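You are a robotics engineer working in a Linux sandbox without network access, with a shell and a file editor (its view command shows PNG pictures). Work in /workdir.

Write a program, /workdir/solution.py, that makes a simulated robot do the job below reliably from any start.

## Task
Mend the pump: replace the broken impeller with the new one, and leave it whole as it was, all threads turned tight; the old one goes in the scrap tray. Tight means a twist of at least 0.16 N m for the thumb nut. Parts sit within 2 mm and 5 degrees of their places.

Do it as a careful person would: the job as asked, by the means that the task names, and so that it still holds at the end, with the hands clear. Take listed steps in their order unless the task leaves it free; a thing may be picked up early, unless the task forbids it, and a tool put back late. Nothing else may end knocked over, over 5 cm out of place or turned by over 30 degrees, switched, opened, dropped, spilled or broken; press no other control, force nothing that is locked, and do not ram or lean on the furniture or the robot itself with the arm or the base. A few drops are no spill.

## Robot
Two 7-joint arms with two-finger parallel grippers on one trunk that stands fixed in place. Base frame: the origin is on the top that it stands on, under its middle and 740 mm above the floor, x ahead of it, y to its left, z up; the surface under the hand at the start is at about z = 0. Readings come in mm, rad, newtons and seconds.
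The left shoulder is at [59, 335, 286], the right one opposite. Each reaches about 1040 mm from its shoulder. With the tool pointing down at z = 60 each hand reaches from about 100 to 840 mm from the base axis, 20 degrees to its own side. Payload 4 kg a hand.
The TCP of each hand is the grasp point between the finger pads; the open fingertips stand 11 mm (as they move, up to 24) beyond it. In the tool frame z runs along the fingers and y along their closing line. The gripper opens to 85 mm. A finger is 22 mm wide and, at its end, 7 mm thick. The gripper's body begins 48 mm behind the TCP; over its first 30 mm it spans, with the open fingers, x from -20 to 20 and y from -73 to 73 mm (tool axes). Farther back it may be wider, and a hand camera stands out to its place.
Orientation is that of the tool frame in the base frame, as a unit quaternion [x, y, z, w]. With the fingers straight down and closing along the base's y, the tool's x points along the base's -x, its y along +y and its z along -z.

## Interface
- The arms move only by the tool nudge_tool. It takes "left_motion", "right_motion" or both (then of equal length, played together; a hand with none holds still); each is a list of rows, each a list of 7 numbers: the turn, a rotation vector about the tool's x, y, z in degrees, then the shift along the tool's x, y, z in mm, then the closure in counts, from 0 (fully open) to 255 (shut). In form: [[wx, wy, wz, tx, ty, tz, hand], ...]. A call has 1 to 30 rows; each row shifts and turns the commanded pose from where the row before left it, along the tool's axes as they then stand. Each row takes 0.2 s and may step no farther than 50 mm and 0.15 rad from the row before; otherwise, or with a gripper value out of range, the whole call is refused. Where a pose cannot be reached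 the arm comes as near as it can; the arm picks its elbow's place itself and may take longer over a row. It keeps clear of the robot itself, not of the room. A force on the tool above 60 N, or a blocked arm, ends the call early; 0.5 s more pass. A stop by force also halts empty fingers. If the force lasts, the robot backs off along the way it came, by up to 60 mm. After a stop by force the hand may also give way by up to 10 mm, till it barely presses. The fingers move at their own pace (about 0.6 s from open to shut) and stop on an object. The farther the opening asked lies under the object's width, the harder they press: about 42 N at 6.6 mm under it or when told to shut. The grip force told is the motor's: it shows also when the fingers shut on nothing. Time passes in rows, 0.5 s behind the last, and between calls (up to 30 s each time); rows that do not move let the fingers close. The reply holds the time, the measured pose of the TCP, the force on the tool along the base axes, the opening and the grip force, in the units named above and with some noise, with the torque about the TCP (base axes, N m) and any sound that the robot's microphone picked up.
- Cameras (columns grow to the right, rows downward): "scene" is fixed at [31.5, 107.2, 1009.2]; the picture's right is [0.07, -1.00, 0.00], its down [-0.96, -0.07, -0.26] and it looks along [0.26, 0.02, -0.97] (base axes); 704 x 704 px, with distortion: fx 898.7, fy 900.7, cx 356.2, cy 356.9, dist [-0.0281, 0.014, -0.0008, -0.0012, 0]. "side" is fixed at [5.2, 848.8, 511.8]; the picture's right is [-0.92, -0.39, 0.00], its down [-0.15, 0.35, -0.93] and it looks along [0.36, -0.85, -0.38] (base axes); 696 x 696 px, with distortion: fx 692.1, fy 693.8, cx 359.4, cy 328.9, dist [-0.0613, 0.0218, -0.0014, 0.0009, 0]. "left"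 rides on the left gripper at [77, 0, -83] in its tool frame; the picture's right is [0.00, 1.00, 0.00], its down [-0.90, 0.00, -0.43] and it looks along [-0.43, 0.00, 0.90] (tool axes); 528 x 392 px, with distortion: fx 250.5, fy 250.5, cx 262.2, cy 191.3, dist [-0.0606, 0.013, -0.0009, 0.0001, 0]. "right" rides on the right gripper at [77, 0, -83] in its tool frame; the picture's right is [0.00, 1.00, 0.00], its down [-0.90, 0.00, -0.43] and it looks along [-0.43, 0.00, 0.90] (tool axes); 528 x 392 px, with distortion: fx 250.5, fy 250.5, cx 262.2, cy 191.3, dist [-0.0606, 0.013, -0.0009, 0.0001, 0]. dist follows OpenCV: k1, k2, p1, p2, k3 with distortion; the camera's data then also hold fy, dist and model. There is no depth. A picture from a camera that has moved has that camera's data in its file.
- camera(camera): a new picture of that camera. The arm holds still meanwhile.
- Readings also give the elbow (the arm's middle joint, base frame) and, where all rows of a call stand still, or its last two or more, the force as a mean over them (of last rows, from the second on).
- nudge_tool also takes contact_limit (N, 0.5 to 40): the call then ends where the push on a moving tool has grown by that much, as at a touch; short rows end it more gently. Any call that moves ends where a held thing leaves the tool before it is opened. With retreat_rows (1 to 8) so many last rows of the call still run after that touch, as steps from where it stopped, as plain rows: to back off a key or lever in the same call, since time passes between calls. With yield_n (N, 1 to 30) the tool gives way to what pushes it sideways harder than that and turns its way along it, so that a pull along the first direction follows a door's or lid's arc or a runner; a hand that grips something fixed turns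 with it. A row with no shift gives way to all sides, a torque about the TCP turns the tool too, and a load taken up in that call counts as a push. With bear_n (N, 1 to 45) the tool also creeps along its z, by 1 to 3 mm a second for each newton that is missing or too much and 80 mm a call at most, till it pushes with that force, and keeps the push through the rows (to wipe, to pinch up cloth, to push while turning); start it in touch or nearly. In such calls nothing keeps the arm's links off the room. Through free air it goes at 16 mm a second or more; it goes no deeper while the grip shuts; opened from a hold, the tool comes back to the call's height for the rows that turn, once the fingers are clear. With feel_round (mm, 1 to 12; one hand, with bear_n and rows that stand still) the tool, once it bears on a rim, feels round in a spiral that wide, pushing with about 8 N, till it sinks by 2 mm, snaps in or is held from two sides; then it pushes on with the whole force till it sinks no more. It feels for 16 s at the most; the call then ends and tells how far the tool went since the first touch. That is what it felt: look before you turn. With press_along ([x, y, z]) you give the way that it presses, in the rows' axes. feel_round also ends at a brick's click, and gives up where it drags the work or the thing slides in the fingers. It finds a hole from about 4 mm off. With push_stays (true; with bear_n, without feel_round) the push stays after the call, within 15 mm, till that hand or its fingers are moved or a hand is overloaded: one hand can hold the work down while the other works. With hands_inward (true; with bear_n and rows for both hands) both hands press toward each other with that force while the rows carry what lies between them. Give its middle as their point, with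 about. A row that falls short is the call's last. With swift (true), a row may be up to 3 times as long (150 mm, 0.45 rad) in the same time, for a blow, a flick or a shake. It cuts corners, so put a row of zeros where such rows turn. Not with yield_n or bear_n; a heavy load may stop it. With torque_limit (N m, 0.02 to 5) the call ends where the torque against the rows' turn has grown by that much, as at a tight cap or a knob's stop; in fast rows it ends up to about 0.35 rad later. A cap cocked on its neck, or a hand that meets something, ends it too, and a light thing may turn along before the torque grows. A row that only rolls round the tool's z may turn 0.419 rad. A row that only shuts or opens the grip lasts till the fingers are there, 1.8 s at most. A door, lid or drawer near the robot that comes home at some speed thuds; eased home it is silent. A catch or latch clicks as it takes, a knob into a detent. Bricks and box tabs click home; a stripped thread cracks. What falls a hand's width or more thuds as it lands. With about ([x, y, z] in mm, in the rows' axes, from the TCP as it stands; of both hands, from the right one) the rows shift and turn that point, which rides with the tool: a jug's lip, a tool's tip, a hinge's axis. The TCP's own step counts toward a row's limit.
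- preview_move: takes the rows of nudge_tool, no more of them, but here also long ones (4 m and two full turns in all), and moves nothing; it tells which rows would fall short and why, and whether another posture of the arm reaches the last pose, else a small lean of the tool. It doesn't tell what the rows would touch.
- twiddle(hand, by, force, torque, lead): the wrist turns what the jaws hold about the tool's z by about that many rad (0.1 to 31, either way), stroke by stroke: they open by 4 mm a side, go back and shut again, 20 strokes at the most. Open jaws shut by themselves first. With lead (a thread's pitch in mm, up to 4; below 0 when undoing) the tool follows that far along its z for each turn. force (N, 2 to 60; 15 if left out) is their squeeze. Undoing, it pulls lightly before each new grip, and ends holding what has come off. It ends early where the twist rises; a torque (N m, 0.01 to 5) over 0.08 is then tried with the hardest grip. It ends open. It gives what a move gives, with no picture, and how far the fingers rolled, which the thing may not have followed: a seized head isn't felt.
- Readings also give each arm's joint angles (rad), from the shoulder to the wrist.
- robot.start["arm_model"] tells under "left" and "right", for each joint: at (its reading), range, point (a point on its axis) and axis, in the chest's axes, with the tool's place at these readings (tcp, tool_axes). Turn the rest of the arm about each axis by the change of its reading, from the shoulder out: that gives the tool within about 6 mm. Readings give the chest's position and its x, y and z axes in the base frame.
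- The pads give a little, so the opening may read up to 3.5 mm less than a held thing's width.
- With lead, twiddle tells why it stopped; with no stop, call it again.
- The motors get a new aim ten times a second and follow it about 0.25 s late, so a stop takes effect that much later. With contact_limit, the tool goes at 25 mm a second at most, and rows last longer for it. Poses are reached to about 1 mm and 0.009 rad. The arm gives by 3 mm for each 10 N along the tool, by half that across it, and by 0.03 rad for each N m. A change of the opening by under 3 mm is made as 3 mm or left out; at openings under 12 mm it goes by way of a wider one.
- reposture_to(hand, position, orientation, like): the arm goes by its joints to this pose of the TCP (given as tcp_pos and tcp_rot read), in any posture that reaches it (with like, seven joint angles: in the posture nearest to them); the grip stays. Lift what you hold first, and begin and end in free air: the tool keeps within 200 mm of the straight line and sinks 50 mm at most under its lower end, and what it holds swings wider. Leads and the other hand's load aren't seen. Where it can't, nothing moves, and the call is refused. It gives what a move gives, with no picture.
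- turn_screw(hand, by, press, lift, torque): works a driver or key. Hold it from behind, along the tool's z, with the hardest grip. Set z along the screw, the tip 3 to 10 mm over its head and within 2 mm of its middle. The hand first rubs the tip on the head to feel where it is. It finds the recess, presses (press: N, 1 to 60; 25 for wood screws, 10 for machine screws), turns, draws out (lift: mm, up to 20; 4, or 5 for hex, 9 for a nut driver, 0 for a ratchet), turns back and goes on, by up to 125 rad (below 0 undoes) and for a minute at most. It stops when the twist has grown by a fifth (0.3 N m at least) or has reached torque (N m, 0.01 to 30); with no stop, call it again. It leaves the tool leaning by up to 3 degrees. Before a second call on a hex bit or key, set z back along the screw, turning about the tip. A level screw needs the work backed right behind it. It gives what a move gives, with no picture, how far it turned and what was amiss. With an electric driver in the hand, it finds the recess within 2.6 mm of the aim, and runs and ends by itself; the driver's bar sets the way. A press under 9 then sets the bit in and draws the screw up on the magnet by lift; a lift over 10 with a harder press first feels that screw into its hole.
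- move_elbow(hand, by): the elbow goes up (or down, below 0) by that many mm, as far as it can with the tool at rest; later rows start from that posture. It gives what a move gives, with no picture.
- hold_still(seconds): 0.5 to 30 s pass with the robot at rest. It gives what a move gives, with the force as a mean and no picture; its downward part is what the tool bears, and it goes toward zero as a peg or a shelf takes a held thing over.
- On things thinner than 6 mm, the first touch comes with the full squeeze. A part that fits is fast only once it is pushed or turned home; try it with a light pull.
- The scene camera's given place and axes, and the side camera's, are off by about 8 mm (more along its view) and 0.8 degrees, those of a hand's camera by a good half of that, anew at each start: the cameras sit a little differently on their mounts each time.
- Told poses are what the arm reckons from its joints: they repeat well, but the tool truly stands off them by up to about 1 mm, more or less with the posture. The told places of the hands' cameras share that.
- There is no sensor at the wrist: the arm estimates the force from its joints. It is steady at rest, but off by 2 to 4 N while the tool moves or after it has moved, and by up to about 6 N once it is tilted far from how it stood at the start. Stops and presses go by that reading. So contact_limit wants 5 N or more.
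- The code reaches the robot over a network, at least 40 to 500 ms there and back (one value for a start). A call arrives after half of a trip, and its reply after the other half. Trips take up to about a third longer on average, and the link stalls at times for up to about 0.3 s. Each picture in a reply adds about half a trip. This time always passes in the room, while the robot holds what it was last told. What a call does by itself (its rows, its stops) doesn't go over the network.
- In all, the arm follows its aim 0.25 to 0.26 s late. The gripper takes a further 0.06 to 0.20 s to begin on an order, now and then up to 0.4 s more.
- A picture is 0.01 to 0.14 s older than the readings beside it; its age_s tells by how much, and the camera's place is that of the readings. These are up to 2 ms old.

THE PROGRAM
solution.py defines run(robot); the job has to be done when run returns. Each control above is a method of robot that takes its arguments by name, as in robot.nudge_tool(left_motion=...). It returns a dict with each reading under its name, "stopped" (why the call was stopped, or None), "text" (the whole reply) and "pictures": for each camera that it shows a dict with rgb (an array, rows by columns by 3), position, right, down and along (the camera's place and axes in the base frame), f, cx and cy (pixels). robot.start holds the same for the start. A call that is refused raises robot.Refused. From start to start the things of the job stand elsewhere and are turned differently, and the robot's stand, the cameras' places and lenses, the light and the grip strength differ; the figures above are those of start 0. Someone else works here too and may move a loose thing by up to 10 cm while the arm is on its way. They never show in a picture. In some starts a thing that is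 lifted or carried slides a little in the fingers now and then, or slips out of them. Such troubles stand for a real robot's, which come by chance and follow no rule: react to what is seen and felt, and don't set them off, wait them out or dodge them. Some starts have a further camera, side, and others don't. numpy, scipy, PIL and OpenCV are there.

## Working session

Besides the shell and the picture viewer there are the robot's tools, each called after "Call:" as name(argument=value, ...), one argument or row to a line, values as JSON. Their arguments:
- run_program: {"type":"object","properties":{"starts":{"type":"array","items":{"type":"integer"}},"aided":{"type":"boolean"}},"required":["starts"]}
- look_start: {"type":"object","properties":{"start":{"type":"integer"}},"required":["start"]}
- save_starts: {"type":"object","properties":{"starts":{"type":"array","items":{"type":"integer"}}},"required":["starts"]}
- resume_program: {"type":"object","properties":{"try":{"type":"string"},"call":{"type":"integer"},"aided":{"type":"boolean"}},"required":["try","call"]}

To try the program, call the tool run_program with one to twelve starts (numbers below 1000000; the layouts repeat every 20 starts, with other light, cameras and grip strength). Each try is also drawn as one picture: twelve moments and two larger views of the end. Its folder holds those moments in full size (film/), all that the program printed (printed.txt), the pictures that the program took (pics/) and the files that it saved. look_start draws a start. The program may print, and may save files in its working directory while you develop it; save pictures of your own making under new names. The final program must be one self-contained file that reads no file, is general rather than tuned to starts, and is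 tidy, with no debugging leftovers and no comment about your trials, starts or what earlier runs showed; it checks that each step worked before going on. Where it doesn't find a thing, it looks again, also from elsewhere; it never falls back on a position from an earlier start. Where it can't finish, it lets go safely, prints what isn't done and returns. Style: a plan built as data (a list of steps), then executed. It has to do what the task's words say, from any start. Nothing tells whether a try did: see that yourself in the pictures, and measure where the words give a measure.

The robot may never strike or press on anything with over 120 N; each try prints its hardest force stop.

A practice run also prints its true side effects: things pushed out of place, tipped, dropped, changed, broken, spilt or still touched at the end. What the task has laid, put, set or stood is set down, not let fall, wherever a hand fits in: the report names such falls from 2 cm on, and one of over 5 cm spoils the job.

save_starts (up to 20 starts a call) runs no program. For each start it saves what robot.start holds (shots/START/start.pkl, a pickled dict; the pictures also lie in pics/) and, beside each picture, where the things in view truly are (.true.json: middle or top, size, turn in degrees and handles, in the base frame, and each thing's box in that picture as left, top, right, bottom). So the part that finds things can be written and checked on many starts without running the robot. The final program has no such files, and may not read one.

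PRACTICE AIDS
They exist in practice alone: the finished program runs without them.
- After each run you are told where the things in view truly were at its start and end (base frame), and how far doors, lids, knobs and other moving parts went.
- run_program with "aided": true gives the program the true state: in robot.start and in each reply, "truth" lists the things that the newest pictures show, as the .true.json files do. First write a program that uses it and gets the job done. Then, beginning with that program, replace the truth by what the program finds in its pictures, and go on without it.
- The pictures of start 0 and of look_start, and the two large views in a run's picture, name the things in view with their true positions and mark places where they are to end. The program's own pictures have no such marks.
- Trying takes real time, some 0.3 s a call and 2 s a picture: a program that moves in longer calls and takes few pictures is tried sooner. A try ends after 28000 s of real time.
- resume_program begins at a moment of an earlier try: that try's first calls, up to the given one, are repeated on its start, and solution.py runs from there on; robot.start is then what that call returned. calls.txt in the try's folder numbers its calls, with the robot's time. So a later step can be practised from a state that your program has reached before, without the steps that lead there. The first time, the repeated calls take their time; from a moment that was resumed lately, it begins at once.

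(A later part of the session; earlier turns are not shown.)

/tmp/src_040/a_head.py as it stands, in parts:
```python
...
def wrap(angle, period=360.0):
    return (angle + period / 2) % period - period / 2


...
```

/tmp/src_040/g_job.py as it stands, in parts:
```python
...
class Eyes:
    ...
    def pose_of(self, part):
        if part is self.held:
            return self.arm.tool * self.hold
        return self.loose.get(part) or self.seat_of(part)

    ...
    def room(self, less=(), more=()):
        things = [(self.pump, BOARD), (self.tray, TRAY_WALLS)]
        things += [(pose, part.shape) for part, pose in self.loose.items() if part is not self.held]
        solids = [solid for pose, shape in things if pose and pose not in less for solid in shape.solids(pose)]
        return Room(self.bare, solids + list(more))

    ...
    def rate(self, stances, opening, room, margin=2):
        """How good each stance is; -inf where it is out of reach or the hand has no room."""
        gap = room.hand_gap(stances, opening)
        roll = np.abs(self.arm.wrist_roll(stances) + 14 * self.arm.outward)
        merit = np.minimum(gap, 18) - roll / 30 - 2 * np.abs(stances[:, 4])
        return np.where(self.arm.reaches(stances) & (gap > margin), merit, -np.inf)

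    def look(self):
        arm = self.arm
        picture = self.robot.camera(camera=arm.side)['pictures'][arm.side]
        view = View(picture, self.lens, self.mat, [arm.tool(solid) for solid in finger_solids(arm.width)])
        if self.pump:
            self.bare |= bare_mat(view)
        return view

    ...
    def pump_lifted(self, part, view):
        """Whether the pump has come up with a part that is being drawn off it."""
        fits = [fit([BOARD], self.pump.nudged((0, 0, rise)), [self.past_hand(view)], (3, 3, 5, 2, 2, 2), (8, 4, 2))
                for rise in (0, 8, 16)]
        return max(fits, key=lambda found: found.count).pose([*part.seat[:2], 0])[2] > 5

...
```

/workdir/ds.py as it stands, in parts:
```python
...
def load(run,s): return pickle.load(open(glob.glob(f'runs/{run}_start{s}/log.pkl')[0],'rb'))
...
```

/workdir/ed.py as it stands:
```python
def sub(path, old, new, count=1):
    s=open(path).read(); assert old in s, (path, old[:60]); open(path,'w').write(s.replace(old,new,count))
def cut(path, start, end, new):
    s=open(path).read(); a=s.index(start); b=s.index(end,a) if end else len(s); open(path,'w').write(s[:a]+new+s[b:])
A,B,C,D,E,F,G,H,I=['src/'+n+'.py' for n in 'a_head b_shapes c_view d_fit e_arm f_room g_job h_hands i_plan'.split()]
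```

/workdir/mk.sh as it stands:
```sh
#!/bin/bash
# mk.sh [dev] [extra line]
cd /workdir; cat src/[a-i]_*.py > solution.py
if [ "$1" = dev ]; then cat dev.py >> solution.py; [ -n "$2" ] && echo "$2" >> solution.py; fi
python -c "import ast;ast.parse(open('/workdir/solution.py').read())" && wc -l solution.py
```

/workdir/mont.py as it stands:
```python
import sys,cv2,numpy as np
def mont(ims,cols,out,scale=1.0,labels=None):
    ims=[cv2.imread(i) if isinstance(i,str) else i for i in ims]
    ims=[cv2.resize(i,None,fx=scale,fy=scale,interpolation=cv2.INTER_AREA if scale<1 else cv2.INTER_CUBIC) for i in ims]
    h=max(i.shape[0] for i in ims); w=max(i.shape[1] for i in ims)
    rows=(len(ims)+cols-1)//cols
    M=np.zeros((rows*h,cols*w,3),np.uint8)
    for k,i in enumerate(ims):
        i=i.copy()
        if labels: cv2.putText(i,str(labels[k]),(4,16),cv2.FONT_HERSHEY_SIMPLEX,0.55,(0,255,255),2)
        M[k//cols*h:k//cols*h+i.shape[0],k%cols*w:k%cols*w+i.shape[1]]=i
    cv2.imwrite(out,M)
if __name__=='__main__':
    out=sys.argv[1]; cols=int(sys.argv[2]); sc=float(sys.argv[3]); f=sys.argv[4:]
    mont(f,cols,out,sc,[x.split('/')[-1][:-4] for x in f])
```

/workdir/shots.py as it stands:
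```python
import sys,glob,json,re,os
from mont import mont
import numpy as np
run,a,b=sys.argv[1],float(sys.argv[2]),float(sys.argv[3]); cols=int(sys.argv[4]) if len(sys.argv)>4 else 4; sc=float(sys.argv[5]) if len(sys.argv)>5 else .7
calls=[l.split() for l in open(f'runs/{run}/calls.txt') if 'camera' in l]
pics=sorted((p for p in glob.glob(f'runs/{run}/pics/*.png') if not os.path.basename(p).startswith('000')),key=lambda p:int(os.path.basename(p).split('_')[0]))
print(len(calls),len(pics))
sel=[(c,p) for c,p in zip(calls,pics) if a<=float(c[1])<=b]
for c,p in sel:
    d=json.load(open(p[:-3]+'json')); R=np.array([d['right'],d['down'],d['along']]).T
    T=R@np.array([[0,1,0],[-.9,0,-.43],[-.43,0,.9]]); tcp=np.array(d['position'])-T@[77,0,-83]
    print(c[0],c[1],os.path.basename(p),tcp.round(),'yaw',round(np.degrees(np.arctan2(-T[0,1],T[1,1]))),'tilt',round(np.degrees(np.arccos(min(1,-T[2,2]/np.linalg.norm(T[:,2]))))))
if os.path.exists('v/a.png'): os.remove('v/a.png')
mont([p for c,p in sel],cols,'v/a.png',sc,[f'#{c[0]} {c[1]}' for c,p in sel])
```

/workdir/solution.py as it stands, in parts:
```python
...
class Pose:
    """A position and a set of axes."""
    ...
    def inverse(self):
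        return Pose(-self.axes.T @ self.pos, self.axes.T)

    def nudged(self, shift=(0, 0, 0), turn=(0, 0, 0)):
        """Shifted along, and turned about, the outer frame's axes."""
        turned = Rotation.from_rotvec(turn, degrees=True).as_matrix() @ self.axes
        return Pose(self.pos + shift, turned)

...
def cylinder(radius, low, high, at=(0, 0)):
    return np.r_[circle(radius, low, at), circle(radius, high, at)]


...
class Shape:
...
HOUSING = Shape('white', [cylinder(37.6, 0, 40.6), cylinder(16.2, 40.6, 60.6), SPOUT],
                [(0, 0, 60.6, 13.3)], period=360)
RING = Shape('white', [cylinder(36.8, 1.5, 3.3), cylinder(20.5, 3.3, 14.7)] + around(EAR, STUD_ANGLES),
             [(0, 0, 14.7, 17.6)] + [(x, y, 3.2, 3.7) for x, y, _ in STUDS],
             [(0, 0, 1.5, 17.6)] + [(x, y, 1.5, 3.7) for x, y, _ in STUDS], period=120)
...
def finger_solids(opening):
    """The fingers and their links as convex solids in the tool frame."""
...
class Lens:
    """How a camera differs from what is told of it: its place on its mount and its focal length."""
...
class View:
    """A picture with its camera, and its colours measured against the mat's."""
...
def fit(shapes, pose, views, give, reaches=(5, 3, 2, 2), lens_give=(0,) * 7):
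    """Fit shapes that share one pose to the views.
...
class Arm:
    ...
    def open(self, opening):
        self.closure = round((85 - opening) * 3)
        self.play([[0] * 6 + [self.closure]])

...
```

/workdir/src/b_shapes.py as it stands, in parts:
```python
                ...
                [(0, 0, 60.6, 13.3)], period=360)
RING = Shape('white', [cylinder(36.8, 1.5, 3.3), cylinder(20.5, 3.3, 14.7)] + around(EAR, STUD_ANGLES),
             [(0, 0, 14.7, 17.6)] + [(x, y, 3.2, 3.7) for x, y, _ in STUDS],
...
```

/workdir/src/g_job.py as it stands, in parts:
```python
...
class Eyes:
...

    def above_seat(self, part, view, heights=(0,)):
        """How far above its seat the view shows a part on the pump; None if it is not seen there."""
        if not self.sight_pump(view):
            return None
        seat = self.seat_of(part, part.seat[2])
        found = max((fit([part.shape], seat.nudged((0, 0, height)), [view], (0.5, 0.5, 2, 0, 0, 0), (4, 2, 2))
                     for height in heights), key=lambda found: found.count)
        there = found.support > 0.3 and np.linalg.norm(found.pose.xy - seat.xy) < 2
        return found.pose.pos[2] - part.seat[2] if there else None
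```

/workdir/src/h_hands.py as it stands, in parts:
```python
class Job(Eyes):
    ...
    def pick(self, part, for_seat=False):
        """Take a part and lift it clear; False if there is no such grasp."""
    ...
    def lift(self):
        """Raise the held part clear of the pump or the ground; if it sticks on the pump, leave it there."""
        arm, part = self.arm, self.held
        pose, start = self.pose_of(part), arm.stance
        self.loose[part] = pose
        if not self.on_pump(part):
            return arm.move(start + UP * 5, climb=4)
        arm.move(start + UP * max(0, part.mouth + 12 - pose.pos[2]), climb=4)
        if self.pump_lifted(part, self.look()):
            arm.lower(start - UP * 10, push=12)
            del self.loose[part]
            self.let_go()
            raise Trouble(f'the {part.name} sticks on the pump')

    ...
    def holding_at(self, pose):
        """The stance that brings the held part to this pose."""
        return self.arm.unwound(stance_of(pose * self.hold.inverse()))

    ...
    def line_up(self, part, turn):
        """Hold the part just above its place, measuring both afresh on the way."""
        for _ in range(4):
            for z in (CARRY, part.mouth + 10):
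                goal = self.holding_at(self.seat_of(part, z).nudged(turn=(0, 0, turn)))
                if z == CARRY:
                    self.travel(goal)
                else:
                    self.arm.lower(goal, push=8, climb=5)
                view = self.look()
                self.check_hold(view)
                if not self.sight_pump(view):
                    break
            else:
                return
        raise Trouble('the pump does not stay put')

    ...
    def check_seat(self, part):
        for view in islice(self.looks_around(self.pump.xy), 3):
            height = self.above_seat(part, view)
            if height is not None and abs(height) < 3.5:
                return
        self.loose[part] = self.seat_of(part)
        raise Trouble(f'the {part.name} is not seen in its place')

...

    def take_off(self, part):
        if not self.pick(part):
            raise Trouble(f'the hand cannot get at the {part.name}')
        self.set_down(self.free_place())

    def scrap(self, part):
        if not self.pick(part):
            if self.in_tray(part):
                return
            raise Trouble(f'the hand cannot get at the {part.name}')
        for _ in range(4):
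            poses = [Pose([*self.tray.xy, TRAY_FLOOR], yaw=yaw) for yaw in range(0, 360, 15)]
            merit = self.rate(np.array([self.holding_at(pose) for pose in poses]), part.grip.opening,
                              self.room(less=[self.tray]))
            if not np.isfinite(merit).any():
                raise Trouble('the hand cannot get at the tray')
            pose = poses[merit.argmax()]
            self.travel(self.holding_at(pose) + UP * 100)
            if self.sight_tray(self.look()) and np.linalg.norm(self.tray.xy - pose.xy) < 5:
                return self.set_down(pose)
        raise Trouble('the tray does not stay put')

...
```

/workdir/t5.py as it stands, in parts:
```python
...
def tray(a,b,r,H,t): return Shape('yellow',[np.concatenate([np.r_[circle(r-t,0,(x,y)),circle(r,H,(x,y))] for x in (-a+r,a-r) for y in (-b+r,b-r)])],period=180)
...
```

```bash
cd /workdir && ./mk.sh && cat > e22.py <<'E'
import pickle,json,numpy as np
from PIL import Image
from solution import *
MOUTH = Shape('white', [cylinder(16.2, 59.6, 60.6)], HOUSING.holes)
out=pickle.load(open('/tmp/ringlift.pkl','rb'))
res=[]
for run,a,b in out:
  r=[]
  for p in (a,b):
    d=json.load(open(p[:-3]+'json')); d['rgb']=np.array(Image.open(p).convert('RGB')); d.setdefault('f',d.get('fx'))
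    R=np.array([d['right'],d['down'],d['along']]).T
    T=R@np.array([[0,1,0],[-.903,0,-.43],[-.43,0,.903]]); tcp=np.array(d['position'])-T@[77,0,-83]
    tool=Pose(tcp,T)
    v=View(d,Lens(),None,[tool(s) for s in finger_solids(40.3)])
    if p is a:
        ring=max((fit([RING],Pose(tcp-[0,0,27],yaw=y),[v],(4,4,2,0,0,8),(10,6,3,2)) for y in range(0,120,15)),key=lambda f:f.count)
        hold=tool.inverse()*ring.pose
    f=fit([MOUTH],(tool*hold).nudged((0,0,-43)),[v],(1,1,2,0,0,0),(4,2,2))
    r.append((round(f.support,2),f.count))
  print(run[5:],round(ring.support,2),r)
E
python e22.py 2>&1 | awk '{printf "%s | ", $0; if (NR%2==0) print ""}'
```

```text
1568 solution.py
019_start0 0.46 [(0.41, 56), (0.11, 14)] | 019_start11 0.31 [(0.52, 66), (0.02, 3)] | 
019_start3 0.31 [(0.45, 61), (0.11, 15)] | 019_start7 0.17 [(0.23, 31), (0.28, 36)] | 
021_start101 0.27 [(0.4, 55), (0.12, 17)] | 021_start102 0.3 [(0.41, 56), (0.04, 5)] | 
021_start104 0.53 [(0.43, 55), (0.16, 21)] | 021_start105 0.6 [(0.43, 59), (0.1, 13)] | 
021_start106 0.61 [(0.38, 51), (0.09, 13)] | 021_start108 0.49 [(0.39, 53), (0.09, 12)] | 
021_start109 0.51 [(0.41, 55), (0.1, 14)] | 021_start110 0.37 [(0.42, 57), (0.12, 17)] | 
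021_start113 0.37 [(0.4, 55), (0.09, 12)] | 021_start114 0.5 [(0.44, 59), (0.11, 15)] | 
022_start115 0.11 [(0.12, 16), (0.21, 29)] | 022_start116 0.29 [(0.4, 48), (0.11, 14)] | 
022_start117 0.37 [(0.36, 42), (0.13, 15)] | 022_start118 0.54 [(0.42, 52), (0.12, 16)] | 
022_start119 0.4 [(0.44, 60), (0.1, 13)] | 022_start120 0.38 [(0.12, 16), (0.21, 28)] | 
022_start123 0.28 [(0.36, 49), (0.03, 4)] | 022_start124 0.63 [(0.43, 53), (0.12, 16)] | 
022_start126 0.66 [(0.43, 49), (0.12, 14)] | 022_start127 0.52 [(0.4, 50), (0.11, 14)] | 
022_start151 0.45 [(0.46, 65), (0.14, 20)] | 029_start131 0.49 [(0.4, 52), (0.14, 18)] | 
029_start141 0.27 [(0.37, 49), (0.02, 2)] | 029_start142 0.51 [(0.46, 65), (0.1, 13)] | 
029_start143 0.32 [(0.38, 48), (0.18, 24)] | 029_start145 0.51 [(0.41, 54), (0.11, 14)] | 
029_start148 0.24 [(0.5, 66), (0.1, 13)] | 029_start149 0.26 [(0.37, 49), (0.12, 16)] | 
029_start150 0.26 [(0.16, 18), (0.18, 21)] | 029_start152 0.38 [(0.38, 51), (0.08, 11)] | 
029_start153 0.27 [(0.37, 44), (0.11, 13)] | 029_start154 0.53 [(0.43, 53), (0.13, 16)] | 
029_start156 0.23 [(0.1, 14), (0.09, 12)] | 034_start116 0.82 [(0.13, 15), (0.11, 13)] | 
038_start142 0.46 [(0.47, 66), (0.11, 15)] | 038_start145 0.51 [(0.4, 53), (0.14, 19)] | 
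038_start152 0.45 [(0.37, 50), (0.1, 13)] | 038_start160 0.41 [(0.4, 52), (0.11, 14)] | 
038_start161 0.17 [(0.14, 19), (0.09, 12)] | 038_start162 0.47 [(0.43, 55), (0.14, 18)] | 
038_start163 0.28 [(0.39, 52), (0.04, 5)] | 038_start164 0.64 [(0.41, 50), (0.1, 13)] | 
038_start165 0.4 [(0.42, 50), (0.15, 19)] | 038_start166 0.57 [(0.44, 54), (0.1, 12)] | 
038_start167 0.29 [(0.44, 61), (0.1, 13)] | 038_start168 0.39 [(0.43, 58), (0.1, 14)] | 
040_start200 0.19 [(0.09, 12), (0.1, 13)] | 040_start201 0.22 [(0.45, 62), (0.16, 22)] | 
040_start202 0.46 [(0.45, 58), (0.13, 18)] | 040_start203 0.4 [(0.43, 57), (0.13, 18)] | 
040_start204 0.19 [(0.28, 39), (0.24, 34)] | 040_start205 0.44 [(0.4, 50), (0.11, 14)] | 
040_start206 0.66 [(0.58, 78), (0.11, 15)] | 040_start207 0.52 [(0.43, 51), (0.11, 13)] | 
040_start208 0.23 [(0.13, 17), (0.06, 8)] | 040_start209 0.48 [(0.39, 51), (0.1, 14)] | 
040_start210 0.39 [(0.39, 48), (0.38, 47)] | 040_start211 0.48 [(0.38, 50), (0.1, 13)] | 
```

```bash
cd /workdir && python - <<'E'
from ed import *
sub(B, "RING = Shape(", "HOUSING_MOUTH = Shape('white', [cylinder(16.2, 59.6, 60.6)], HOUSING.holes)\nRING = Shape(")
sub(G, '''    def above_seat(self''', '''    def housing_lifted(self, view):
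        """Whether the housing has come up with the clamp ring."""
        pose = self.pose_of(CLAMP_RING).nudged(np.subtract(PUMP_HOUSING.seat, CLAMP_RING.seat))
        return fit([HOUSING_MOUTH], pose, [view], (1, 1, 2, 0, 0, 0), (4, 2, 2)).support > 0.3

    def above_seat(self''')
sub(H, '''        if self.pump_lifted(part, self.look()):
''', '''        view = self.look()
        if self.pump_lifted(part, view) or part is CLAMP_RING and self.housing_lifted(view):
''')
sub(H, '''    def take_off(self, part):
        if not self.pick(part):''', '''    def take_off(self, part):
        if part not in self.loose:
            self.check_seat(part)
        if not self.pick(part):''')
sub(H, '''            merit = self.rate(np.array([self.holding_at(pose) for pose in poses]), part.grip.opening,
                              self.room(less=[self.tray]))
''', '''            stances = np.array([self.holding_at(pose) for pose in poses])
            askew = np.abs(wrap(stances[:, 3] - self.tray.yaw, 180))    # the fingers open along the tray
            merit = self.rate(stances, part.grip.opening, self.room(less=[self.tray])) - np.maximum(askew - 30, 0)
''')
E
cat runs/040_start203/printed.txt runs/040_start206/printed.txt; python shots.py 040_start206 860 1010 5 0.6; grep -n reposture runs/040_start206/calls.txt runs/040_start203/calls.txt; python shots.py 040_start203 700 1260 6 0.5
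```

```text
Could not put on the new impeller: the fingers do not go round the new impeller
Could not put things right: the arm falls short
Could not put things right: the arm falls short
Could not put things right: the arm falls short
Could not put on the housing: the arm falls short
The pump is mended.
Could not put on the housing: the arm falls short
The pump is mended.
152 152
436 864.7 488_right.png [ 249. -120.   41.] yaw 1 tilt 0
439 870.5 491_right.png [170.  -4. 192.] yaw -59 tilt 0
441 873.2 493_right.png [170.  -6. 152.] yaw -59 tilt 1
448 883.0 500_right.png [169.  -6. 107.] yaw -59 tilt 0
452 888.5 504_right.png [170.  -6. 226.] yaw -59 tilt 0
456 893.7 508_right.png [140. 211. 162.] yaw -104 tilt 0
459 897.4 511_right.png [140. 210.  94.] yaw -104 tilt 0
466 905.7 518_right.png [141. 211.  68.] yaw -104 tilt 0
479 940.4 532_right.png [ 291. -170.  224.] yaw -90 tilt 0
481 944.2 534_right.png [ 291. -170.  261.] yaw 0 tilt 0
483 947.7 536_right.png [ 289. -171.  103.] yaw -30 tilt 1
485 953.2 538_right.png [ 290. -170.  104.] yaw -130 tilt 0
487 958.8 540_right.png [ 290. -170.  103.] yaw 130 tilt 0
489 969.5 543_right.png [ 292. -169.  163.] yaw -104 tilt 0
492 973.2 546_right.png [ 291. -170.   94.] yaw -104 tilt 0
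499 980.9 553_right.png [ 291. -170.   68.] yaw -104 tilt 0
502 986.3 556_right.png [169.  -5. 221.] yaw -74 tilt 0
504 988.8 558_right.png [170.  -6. 183.] yaw -74 tilt 0
509 997.9 563_right.png [170.  -6. 134.] yaw -74 tilt 0
513 1002.8 567_right.png [169.  -5. 225.] yaw -74 tilt 0
515 1007.6 569_right.png [170.  -6. 226.] yaw 61 tilt 0
runs/040_start206/calls.txt:4:4 12.5 s reposture_to
runs/040_start206/calls.txt:477:477 936.5 s reposture_to
runs/040_start203/calls.txt:4:4 11.7 s reposture_to
runs/040_start203/calls.txt:374:374 767.1 s reposture_to
runs/040_start203/calls.txt:421:421 853.2 s reposture_to
runs/040_start203/calls.txt:468:468 937.8 s reposture_to
runs/040_start203/calls.txt:618:618 1159.8 s reposture_to
220 220
329 702.9 377_right.png [ 390. -110.   26.] yaw -129 tilt 0
333 706.7 381_right.png [ 389. -111.   95.] yaw -129 tilt 0
337 713.3 385_right.png [ 275. -108.  194.] yaw -54 tilt 0
340 716.7 388_right.png [ 275. -107.  119.] yaw -54 tilt 0
347 723.4 395_right.png [ 275. -107.   99.] yaw -54 tilt 0
349 726.1 397_right.png [ 275. -107.  136.] yaw -54 tilt 0
351 729.3 400_right.png [226.  67. 132.] yaw -75 tilt 1
353 732.4 402_right.png [228.  67.  98.] yaw -75 tilt 0
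357 739.0 406_right.png [227.  67.  33.] yaw -75 tilt 0
361 742.6 410_right.png [227.  67.  99.] yaw -75 tilt 0
363 747.3 412_right.png [ 422. -210.  120.] yaw -12 tilt 5
366 750.8 415_right.png [ 424. -211.   48.] yaw -12 tilt 5
376 770.9 426_right.png [ 425. -211.  226.] yaw 0 tilt 0
379 778.9 429_right.png [ 425. -211.  261.] yaw 180 tilt 0
381 784.7 431_right.png [270. -30. 320.] yaw 0 tilt 20
383 786.1 433_right.png [270. -30. 321.] yaw 0 tilt 20
385 787.5 435_right.png [271. -30. 320.] yaw 0 tilt 20
387 790.5 437_right.png [ 400. -191.  321.] yaw 0 tilt 20
389 793.1 439_right.png [ 395. -210.  218.] yaw -30 tilt 0
391 796.9 441_right.png [ 395. -210.  258.] yaw -130 tilt 0
393 800.7 443_right.png [ 396. -210.  257.] yaw 130 tilt 0
395 807.7 445_right.png [ 270. -230.  321.] yaw -90 tilt 20
397 811.4 447_right.png [270. -30. 320.] yaw 0 tilt 20
399 812.8 450_right.png [271. -30. 321.] yaw 0 tilt 20
401 814.2 452_right.png [270. -31. 320.] yaw 0 tilt 20
403 816.2 454_right.png [270. -31. 320.] yaw 0 tilt 20
405 819.4 456_right.png [ 225. -104.  197.] yaw -30 tilt 0
407 823.1 458_right.png [ 225. -106.  197.] yaw -130 tilt 0
409 827.0 460_right.png [ 225. -105.  198.] yaw 130 tilt 0
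411 834.2 462_right.png [200. -89. 321.] yaw -90 tilt 20
413 838.1 464_right.png [271. -30. 319.] yaw 0 tilt 20
415 839.5 466_right.png [270. -30. 320.] yaw 0 tilt 20
417 840.9 468_right.png [271. -30. 320.] yaw 0 tilt 20
423 856.9 475_right.png [ 425. -211.  224.] yaw 0 tilt 0
426 865.0 478_right.png [ 425. -211.  261.] yaw 180 tilt 0
428 870.9 480_right.png [270. -30. 321.] yaw 0 tilt 20
430 872.3 482_right.png [270. -30. 320.] yaw 0 tilt 20
432 873.6 484_right.png [271. -31. 320.] yaw 0 tilt 20
434 876.6 486_right.png [ 400. -191.  320.] yaw 0 tilt 20
436 879.3 488_right.png [ 395. -210.  224.] yaw -30 tilt 0
438 883.1 490_right.png [ 395. -211.  263.] yaw -130 tilt 0
440 886.9 492_right.png [ 396. -210.  263.] yaw 130 tilt 0
442 894.0 494_right.png [ 270. -230.  320.] yaw -90 tilt 20
444 897.7 496_right.png [270. -30. 320.] yaw 0 tilt 20
446 899.1 498_right.png [271. -30. 321.] yaw 0 tilt 20
448 900.5 500_right.png [270. -30. 320.] yaw 0 tilt 20
450 902.4 503_right.png [270. -30. 321.] yaw 0 tilt 20
452 905.6 505_right.png [ 224. -100.  191.] yaw -30 tilt 0
454 909.3 507_right.png [ 226. -100.  191.] yaw -130 tilt 0
456 913.1 509_right.png [ 226. -101.  191.] yaw 130 tilt 0
458 920.1 511_right.png [201. -90. 321.] yaw -90 tilt 20
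460 923.9 513_right.png [271. -30. 321.] yaw 0 tilt 20
462 925.2 515_right.png [270. -31. 321.] yaw 0 tilt 20
464 926.6 517_right.png [270. -31. 320.] yaw 0 tilt 20
470 941.5 523_right.png [ 424. -211.  225.] yaw 0 tilt 0
473 949.6 526_right.png [ 426. -210.  260.] yaw 180 tilt 0
475 955.5 529_right.png [269. -30. 319.] yaw 0 tilt 20
477 956.9 531_right.png [270. -30. 320.] yaw 0 tilt 20
479 958.3 533_right.png [270. -30. 321.] yaw 0 tilt 20
481 961.2 535_right.png [ 401. -190.  320.] yaw 0 tilt 20
483 963.9 537_right.png [ 395. -209.  217.] yaw -30 tilt 0
485 967.6 539_right.png [ 396. -210.  257.] yaw -130 tilt 0
487 971.4 541_right.png [ 395. -210.  257.] yaw 130 tilt 0
489 978.2 543_right.png [ 271. -230.  321.] yaw -90 tilt 20
491 981.9 545_right.png [269. -30. 319.] yaw 0 tilt 20
493 983.3 547_right.png [270. -31. 321.] yaw 0 tilt 20
495 984.7 549_right.png [270. -30. 321.] yaw 0 tilt 20
497 986.7 551_right.png [270. -30. 321.] yaw 0 tilt 20
499 989.8 553_right.png [225. -99. 191.] yaw -30 tilt 0
501 993.6 555_right.png [ 225. -100.  191.] yaw -130 tilt 0
503 997.4 557_right.png [ 225. -101.  191.] yaw 130 tilt 0
505 1004.4 559_right.png [201. -89. 320.] yaw -90 tilt 20
507 1008.1 562_right.png [270. -30. 320.] yaw 0 tilt 20
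509 1009.5 564_right.png [270. -30. 320.] yaw 0 tilt 20
511 1010.9 566_right.png [270. -29. 321.] yaw 0 tilt 20
514 1016.8 569_right.png [ 423. -211.  121.] yaw -12 tilt 5
517 1020.0 572_right.png [ 424. -211.   47.] yaw -12 tilt 5
524 1027.2 579_right.png [ 424. -210.   26.] yaw -12 tilt 5
528 1036.9 583_right.png [ 380. -218.   91.] yaw -102 tilt 5
532 1043.5 587_right.png [ 381. -219.   26.] yaw -102 tilt 5
536 1047.3 591_right.png [ 380. -219.   95.] yaw -102 tilt 5
538 1050.6 593_right.png [ 380. -221.  118.] yaw -117 tilt 0
541 1053.8 596_right.png [ 381. -221.   46.] yaw -117 tilt 0
545 1058.8 600_right.png [ 381. -221.   24.] yaw -117 tilt 1
548 1063.5 604_right.png [ 275. -107.  176.] yaw -114 tilt 0
550 1066.2 606_right.png [ 275. -107.  130.] yaw -114 tilt 0
554 1072.2 610_right.png [ 276. -107.   99.] yaw -114 tilt 0
558 1077.7 614_right.png [ 275. -107.  226.] yaw -114 tilt 0
562 1083.0 618_right.png [ 390. -110.  120.] yaw -129 tilt 0
565 1086.4 621_right.png [ 391. -110.   47.] yaw -129 tilt 0
572 1092.8 628_right.png [ 391. -111.   25.] yaw -129 tilt 0
575 1097.6 631_right.png [ 274. -108.  177.] yaw -99 tilt 0
577 1100.3 633_right.png [ 275. -108.  131.] yaw -99 tilt 0
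581 1105.8 637_right.png [ 275. -108.  112.] yaw -99 tilt 0
585 1110.7 641_right.png [ 274. -107.  225.] yaw -99 tilt 0
589 1115.8 645_right.png [ 351. -290.  136.] yaw -114 tilt 0
592 1119.0 648_right.png [ 351. -291.   68.] yaw -114 tilt 1
596 1124.3 653_right.png [ 351. -291.   41.] yaw -114 tilt 0
599 1129.3 656_right.png [ 274. -108.  193.] yaw -84 tilt 0
601 1131.8 658_right.png [ 275. -107.  151.] yaw -84 tilt 0
608 1141.1 665_right.png [ 274. -107.  107.] yaw -84 tilt 0
612 1146.2 669_right.png [ 275. -107.  225.] yaw -84 tilt 0
620 1163.5 677_right.png [121. 130. 224.] yaw -90 tilt 0
622 1167.9 679_right.png [121. 129. 261.] yaw 30 tilt 0
624 1171.5 681_right.png [121. 130. 103.] yaw -30 tilt 0
626 1176.9 683_right.png [120. 130. 103.] yaw -130 tilt 0
628 1181.4 686_right.png [121. 130. 104.] yaw 160 tilt 0
630 1191.6 688_right.png [121. 131. 163.] yaw -84 tilt 0
633 1195.1 691_right.png [121. 130.  94.] yaw -84 tilt 0
637 1200.3 695_right.png [121. 130.  68.] yaw -84 tilt 0
640 1205.9 698_right.png [ 273. -107.  222.] yaw -84 tilt 0
642 1208.2 700_right.png [ 275. -107.  183.] yaw -84 tilt 1
649 1217.9 707_right.png [ 275. -107.  134.] yaw -84 tilt 1
653 1222.4 711_right.png [ 276. -107.  226.] yaw -84 tilt 0
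655 1227.4 713_right.png [ 276. -107.  224.] yaw 126 tilt 0
659 1235.4 717_right.png [400.  69. 123.] yaw -85 tilt 0
662 1238.9 720_right.png [401.  69.  47.] yaw -84 tilt 0
666 1243.4 724_right.png [400.  69.  28.] yaw -84 tilt 0
669 1248.9 728_right.png [ 275. -108.  178.] yaw -144 tilt 0
671 1250.3 730_right.png [ 276. -107.  165.] yaw -144 tilt 0
678 1258.1 737_right.png [ 275. -107.  137.] yaw -144 tilt 0
```

View /workdir/v/a.png

```text
read_image /workdir/v/a.png failed: ret.returncode=1, ret.stderr=b'convert: the picture is 1584x4116 pixels; each side may be at most 4096\n'
```

```bash
cd /workdir && awk '$1>=464 && $1<=479' runs/040_start206/calls.txt; awk '$1>=610 && $1<=620' runs/040_start203/calls.txt; awk '$1>=366 && $1<=376' runs/040_start203/calls.txt; grep -l "falls short" runs/0[23]*/printed.txt | xargs grep -c "falls short"
```

```text
464 903.9 s nudge_tool
465 905.6 s nudge_tool
466 905.7 s camera
467 906.9 s nudge_tool
468 908.6 s nudge_tool
469 911.3 s nudge_tool
470 917.4 s nudge_tool
471 921.5 s nudge_tool
472 922.6 s nudge_tool
473 923.6 s nudge_tool
474 925.0 s nudge_tool
475 927.9 s nudge_tool
476 930.5 s nudge_tool
477 936.5 s reposture_to
478 940.2 s nudge_tool
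479 940.4 s camera
610 1143.7 s nudge_tool
611 1146.2 s nudge_tool
612 1146.2 s camera
613 1147.6 s nudge_tool
614 1148.6 s nudge_tool
615 1150.0 s nudge_tool
616 1150.7 s nudge_tool
617 1152.9 s nudge_tool
618 1159.8 s reposture_to
619 1163.4 s nudge_tool
620 1163.5 s camera
366 750.8 s camera
367 751.8 s nudge_tool
368 752.6 s nudge_tool
369 753.4 s nudge_tool
370 755.1 s nudge_tool
371 756.1 s nudge_tool
372 760.3 s nudge_tool
373 763.0 s nudge_tool
374 767.1 s reposture_to
375 770.8 s nudge_tool
376 770.9 s camera
runs/022_start131/printed.txt:4
runs/033_start116/printed.txt:13
runs/034_start116/printed.txt:4
runs/035_start116/printed.txt:21
runs/036_start116/printed.txt:8
```

```bash
cd /workdir && python shots.py 040_start203 745 802 4 0.8 >/dev/null
```

```text
(no output)
```

View /workdir/v/a.png

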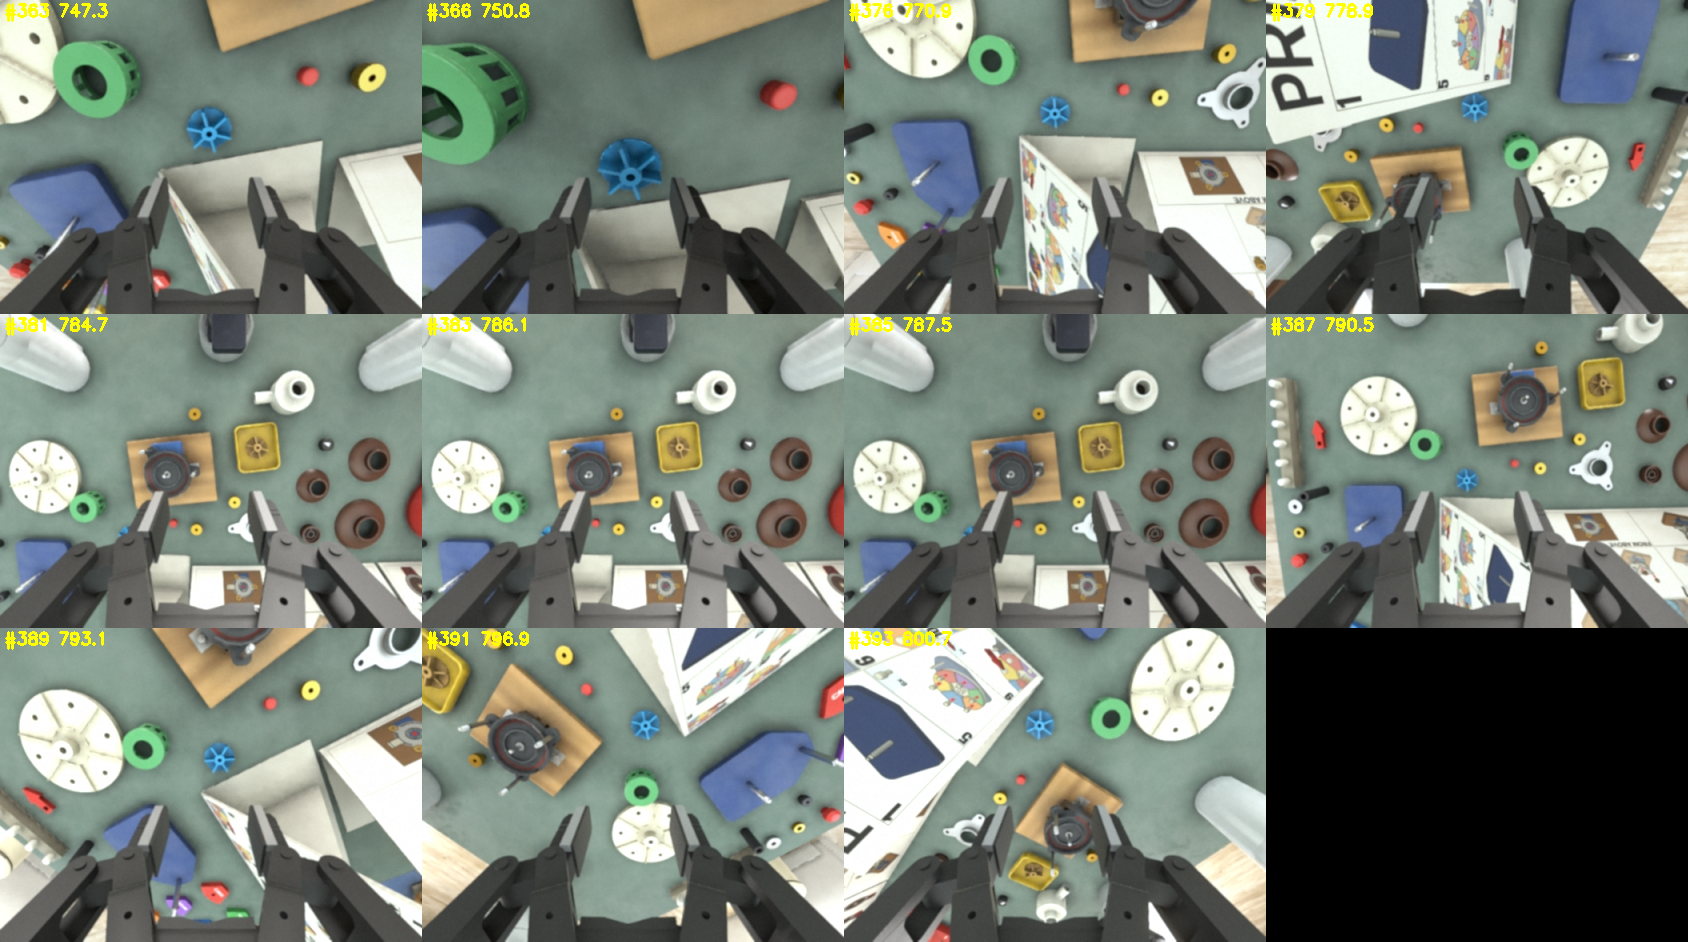

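```bash
cd /workdir && cat > solution.py <<'E'
def run(robot):
    print(robot.start['text'][:1500])
E
```

```text
(no output)
```

Call:
resume_program(
  try="040_start203",
  call=419,
)

```text
start 203: the program ran to its end; ended at 844 s after 0 calls; force stops 0; side effects: none; picture: runs/045_start203/film.png
truly, at the start (base frame, mm): pump motor middle [274.0, -107.0, 61.0], turned -84.0 degrees; new impeller middle [425.0, -210.0, 8.0], turned 3.0 degrees; coin trap middle [274.0, -107.0, 86.0], turned -84.0 degrees; pump housing middle [276.0, -123.0, 97.0], turned -84.0 degrees; clamp ring middle [273.0, -95.0, 116.0], turned -84.0 degrees; lock cap middle [274.0, -107.0, 94.0], turned -84.0 degrees; thumb nut middle [321.0, -127.0, 123.0], turned -84.0 degrees; thumb nut middle [269.0, -56.0, 123.0], turned -84.0 degrees; thumb nut middle [233.0, -136.0, 123.0], turned -84.0 degrees; broken impeller middle [274.0, -107.0, 79.0], turned -84.0 degrees; scrap tray top [227.0, 66.0, 4.0], turned -83.0 degrees; pump leaflet middle [589.0, 140.0, 133.0], turned -90.0 degrees; prize wheel leaflet middle [675.0, -186.0, 133.0], turned 0.0 degrees; wheel disc middle [290.0, -395.0, 16.0], turned 14.0 degrees; crown middle [415.0, 190.0, 9.0], turned -90.0 degrees; wheel stand middle [531.0, -410.0, 50.0], turned 0.0 degrees
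truly, at the end (base frame, mm): pump motor middle [275.0, -107.0, 61.0], turned -84.0 degrees; new impeller middle [425.0, -210.0, 8.0], turned 3.0 degrees; coin trap middle [350.0, -290.0, 20.0], turned -114.0 degrees; pump housing middle [122.0, 114.0, 31.0], turned -84.0 degrees; clamp ring middle [389.0, 74.0, 8.0], turned -24.0 degrees; lock cap middle [390.0, -110.0, 7.0], turned -114.0 degrees; thumb nut middle [399.0, -59.0, 11.0], turned 46.0 degrees; thumb nut middle [340.0, 21.0, 11.0], turned 24.0 degrees; thumb nut middle [160.0, -61.0, 11.0], turned 144.0 degrees; broken impeller middle [227.0, 67.0, 12.0], turned -105.0 degrees; scrap tray top [227.0, 66.0, 4.0], turned -83.0 degrees; scrap tray middle [227.0, 66.0, 11.0], turned -83.0 degrees; small tier middle [310.0, 195.0, 12.0], turned -90.0 degrees; fountain base middle [337.0, 490.0, 40.0], turned -90.0 degrees; switch knob middle [220.0, 215.0, 9.0], turned -20.0 degrees; crown middle [415.0, 190.0, 9.0], turned -90.0 degrees
clock: 844.4
left_tcp_pos: [272.5, 439.0, 409.7]
left_tcp_rot: [0.866, -0.501, 0.0, 0.001]
left_contact_force: [-0.1, 0.3, -0.6]
left_torque: [-0.01, -0.07, 0.11]
left_grip_width: 85.3
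left_finger_force: 0.1
left_joint angles: [-0.237, -0.187, 0.187, 1.691, 0.033, 1.635, 1.471]
left_elbow: [-16.0, 317.0, 700.0]
right_tcp_pos: [273.7, -27.2, 320.2]
right_tcp_rot: [0.004, 0.985, 0.004, -0.174]
right_contact_force: [-0.1, 1.4, 1.1]
right_torque: [-0.16, -0.09, 0.06]
right_grip_width: 51.6
right_finger_force: 0.0
right_joint angles: [3.058, -0.723, 1.632, 1.515, 0.372, 1.621, 1.719]
right_elbow: [333.1, -341.0, 605.9]
right joints allow a turn about the tool's z of: [4.712, -1.222]
chest position: [0.3, -0.0, 285.8]
chest axes: [[1.0, 0.0, 0.0], [0.0, 1.0, 0.0], [0.0, 0.0, 1.0]]
```

Call:
resume_program(
  try="040_start203",
  call=616,
)

```text
start 203: the program ran to its end; ended at 1152 s after 0 calls; force stops 0; side effects: none; picture: runs/046_start203/film.png
truly, at the start (base frame, mm): pump motor middle [274.0, -107.0, 61.0], turned -84.0 degrees; new impeller middle [425.0, -210.0, 8.0], turned 3.0 degrees; coin trap middle [274.0, -107.0, 86.0], turned -84.0 degrees; pump housing middle [276.0, -123.0, 97.0], turned -84.0 degrees; clamp ring middle [273.0, -95.0, 116.0], turned -84.0 degrees; lock cap middle [274.0, -107.0, 94.0], turned -84.0 degrees; thumb nut middle [321.0, -127.0, 123.0], turned -84.0 degrees; thumb nut middle [269.0, -56.0, 123.0], turned -84.0 degrees; thumb nut middle [233.0, -136.0, 123.0], turned -84.0 degrees; broken impeller middle [274.0, -107.0, 79.0], turned -84.0 degrees; scrap tray top [227.0, 66.0, 4.0], turned -83.0 degrees; pump leaflet middle [589.0, 140.0, 133.0], turned -90.0 degrees; prize wheel leaflet middle [675.0, -186.0, 133.0], turned 0.0 degrees; wheel disc middle [290.0, -395.0, 16.0], turned 14.0 degrees; crown middle [415.0, 190.0, 9.0], turned -90.0 degrees; wheel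 stand middle [531.0, -410.0, 50.0], turned 0.0 degrees
truly, at the end (base frame, mm): pump motor middle [275.0, -107.0, 61.0], turned -84.0 degrees; new impeller middle [275.0, -107.0, 79.0], turned -85.0 degrees; coin trap middle [274.0, -107.0, 86.0], turned -84.0 degrees; pump housing middle [122.0, 114.0, 31.0], turned -84.0 degrees; clamp ring middle [389.0, 74.0, 8.0], turned -24.0 degrees; lock cap middle [275.0, -107.0, 94.0], turned -84.0 degrees; thumb nut middle [399.0, -59.0, 11.0], turned 46.0 degrees; thumb nut middle [340.0, 21.0, 11.0], turned 24.0 degrees; thumb nut middle [160.0, -61.0, 11.0], turned 144.0 degrees; broken impeller middle [227.0, 67.0, 12.0], turned -105.0 degrees; scrap tray top [227.0, 66.0, 4.0], turned -83.0 degrees; scrap tray middle [227.0, 66.0, 11.0], turned -83.0 degrees; small tier middle [310.0, 195.0, 12.0], turned -90.0 degrees; switch knob middle [220.0, 215.0, 9.0], turned -20.0 degrees; crown middle [415.0, 190.0, 9.0], turned -90.0 degrees; fountain base middle [337.0, 490.0, 40.0], turned -90.0 degrees
clock: 1151.5
left_tcp_pos: [272.5, 439.1, 409.7]
left_tcp_rot: [0.866, -0.501, 0.0, 0.001]
left_contact_force: [-0.4, -0.1, 0.0]
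left_torque: [0.09, -0.1, 0.05]
left_grip_width: 85.3
left_finger_force: 0.1
left_joint angles: [-0.236, -0.187, 0.188, 1.691, 0.033, 1.635, 1.471]
left_elbow: [-16.0, 317.0, 700.0]
right_tcp_pos: [237.6, -47.4, 216.1]
right_tcp_rot: [0.673, 0.74, 0.005, -0.002]
right_contact_force: [0.3, -1.1, 2.5]
right_torque: [0.12, 0.04, -0.18]
right_grip_width: 44.0
right_finger_force: 0.0
right_joint angles: [3.056, -0.635, 1.545, 2.023, 0.689, 1.218, -0.122]
right_elbow: [305.1, -339.0, 627.9]
right joints allow a turn about the tool's z of: [3.142, -3.142]
chest position: [0.3, -0.0, 285.8]
chest axes: [[1.0, 0.0, 0.0], [0.0, 1.0, 0.0], [0.0, 0.0, 1.0]]
```

Call:
resume_program(
  try="040_start206",
  call=468,
)

```text
start 206: the program ran to its end; ended at 909 s after 0 calls; force stops 0; side effects: dp housing is still touched; picture: runs/047_start206/film.png
truly, at the start (base frame, mm): pump motor middle [171.0, -6.0, 61.0], turned -120.0 degrees; new impeller middle [312.0, -222.0, 8.0], turned 69.0 degrees; pump housing middle [162.0, -20.0, 97.0], turned -120.0 degrees; clamp ring middle [176.0, 4.0, 116.0], turned -120.0 degrees; lock cap middle [171.0, -6.0, 94.0], turned -120.0 degrees; thumb nut middle [196.0, -50.0, 123.0], turned -120.0 degrees; thumb nut middle [196.0, 38.0, 123.0], turned -120.0 degrees; thumb nut middle [120.0, -6.0, 123.0], turned -120.0 degrees; broken impeller middle [171.0, -6.0, 79.0], turned -120.0 degrees; scrap tray top [351.0, 55.0, 4.0], turned 81.0 degrees; pump leaflet middle [589.0, 140.0, 133.0], turned -90.0 degrees; crown middle [415.0, 190.0, 9.0], turned -90.0 degrees; large tier middle [400.0, 310.0, 13.0], turned -90.0 degrees; small tier middle [310.0, 195.0, 12.0], turned -90.0 degrees; prize wheel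 leaflet middle [675.0, -187.0, 133.0], turned 0.0 degrees; scrap tray middle [351.0, 55.0, 11.0], turned 81.0 degrees
truly, at the end (base frame, mm): pump motor middle [170.0, -6.0, 61.0], turned -119.0 degrees; new impeller middle [170.0, -5.0, 79.0], turned 121.0 degrees; coin trap middle [171.0, -6.0, 86.0], turned -119.0 degrees; pump housing middle [127.0, 202.0, 97.0], turned -149.0 degrees; clamp ring middle [366.0, -89.0, 8.0], turned -119.0 degrees; lock cap middle [170.0, -6.0, 94.0], turned -119.0 degrees; thumb nut middle [301.0, -40.0, 11.0], turned -8.0 degrees; thumb nut middle [241.0, 111.0, 11.0], turned -14.0 degrees; thumb nut middle [121.0, 131.0, 11.0], turned 66.0 degrees; broken impeller middle [352.0, 55.0, 12.0], turned -121.0 degrees; scrap tray top [351.0, 55.0, 4.0], turned 81.0 degrees; switch knob middle [220.0, 215.0, 9.0], turned -20.0 degrees; medium tier middle [253.0, 320.0, 13.0], turned -90.0 degrees; small tier middle [310.0, 195.0, 12.0], turned -90.0 degrees; scrap tray middle [351.0, 55.0, 11.0], turned 81.0 degrees; crown middle [415.0, 190.0, 9.0], turned -90.0 degrees
clock: 908.6
left_tcp_pos: [268.5, 440.4, 409.8]
left_tcp_rot: [0.866, -0.501, 0.001, 0.0]
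left_contact_force: [0.6, -0.4, 0.9]
left_torque: [0.07, 0.13, 0.0]
left_grip_width: 85.1
left_finger_force: 0.1
left_joint angles: [-0.833, -0.188, -0.255, 1.686, -0.049, 1.637, 1.628]
left_elbow: [2.0, 274.1, 699.1]
right_tcp_pos: [140.9, 210.8, 134.7]
right_tcp_rot: [0.789, 0.614, -0.002, 0.002]
right_contact_force: [1.3, 1.6, -3.0]
right_torque: [-0.22, 0.14, -0.19]
right_grip_width: 32.9
right_finger_force: 39.9
right_joint angles: [1.213, 0.757, -0.38, 1.37, 0.297, 1.077, -0.318]
right_elbow: [166.1, -63.1, 593.0]
right hand out of reach, approached as far as the arm can: row 5 (row 5: the arm would meet the other arm; short by 12.0 mm and 0.0 rad)
right joints allow a turn about the tool's z of: [3.316, 0.0]
chest position: [-0.1, -0.1, 285.7]
chest axes: [[1.0, 0.0, 0.0], [0.0, 1.0, 0.0], [0.0, 0.0, 1.0]]
```

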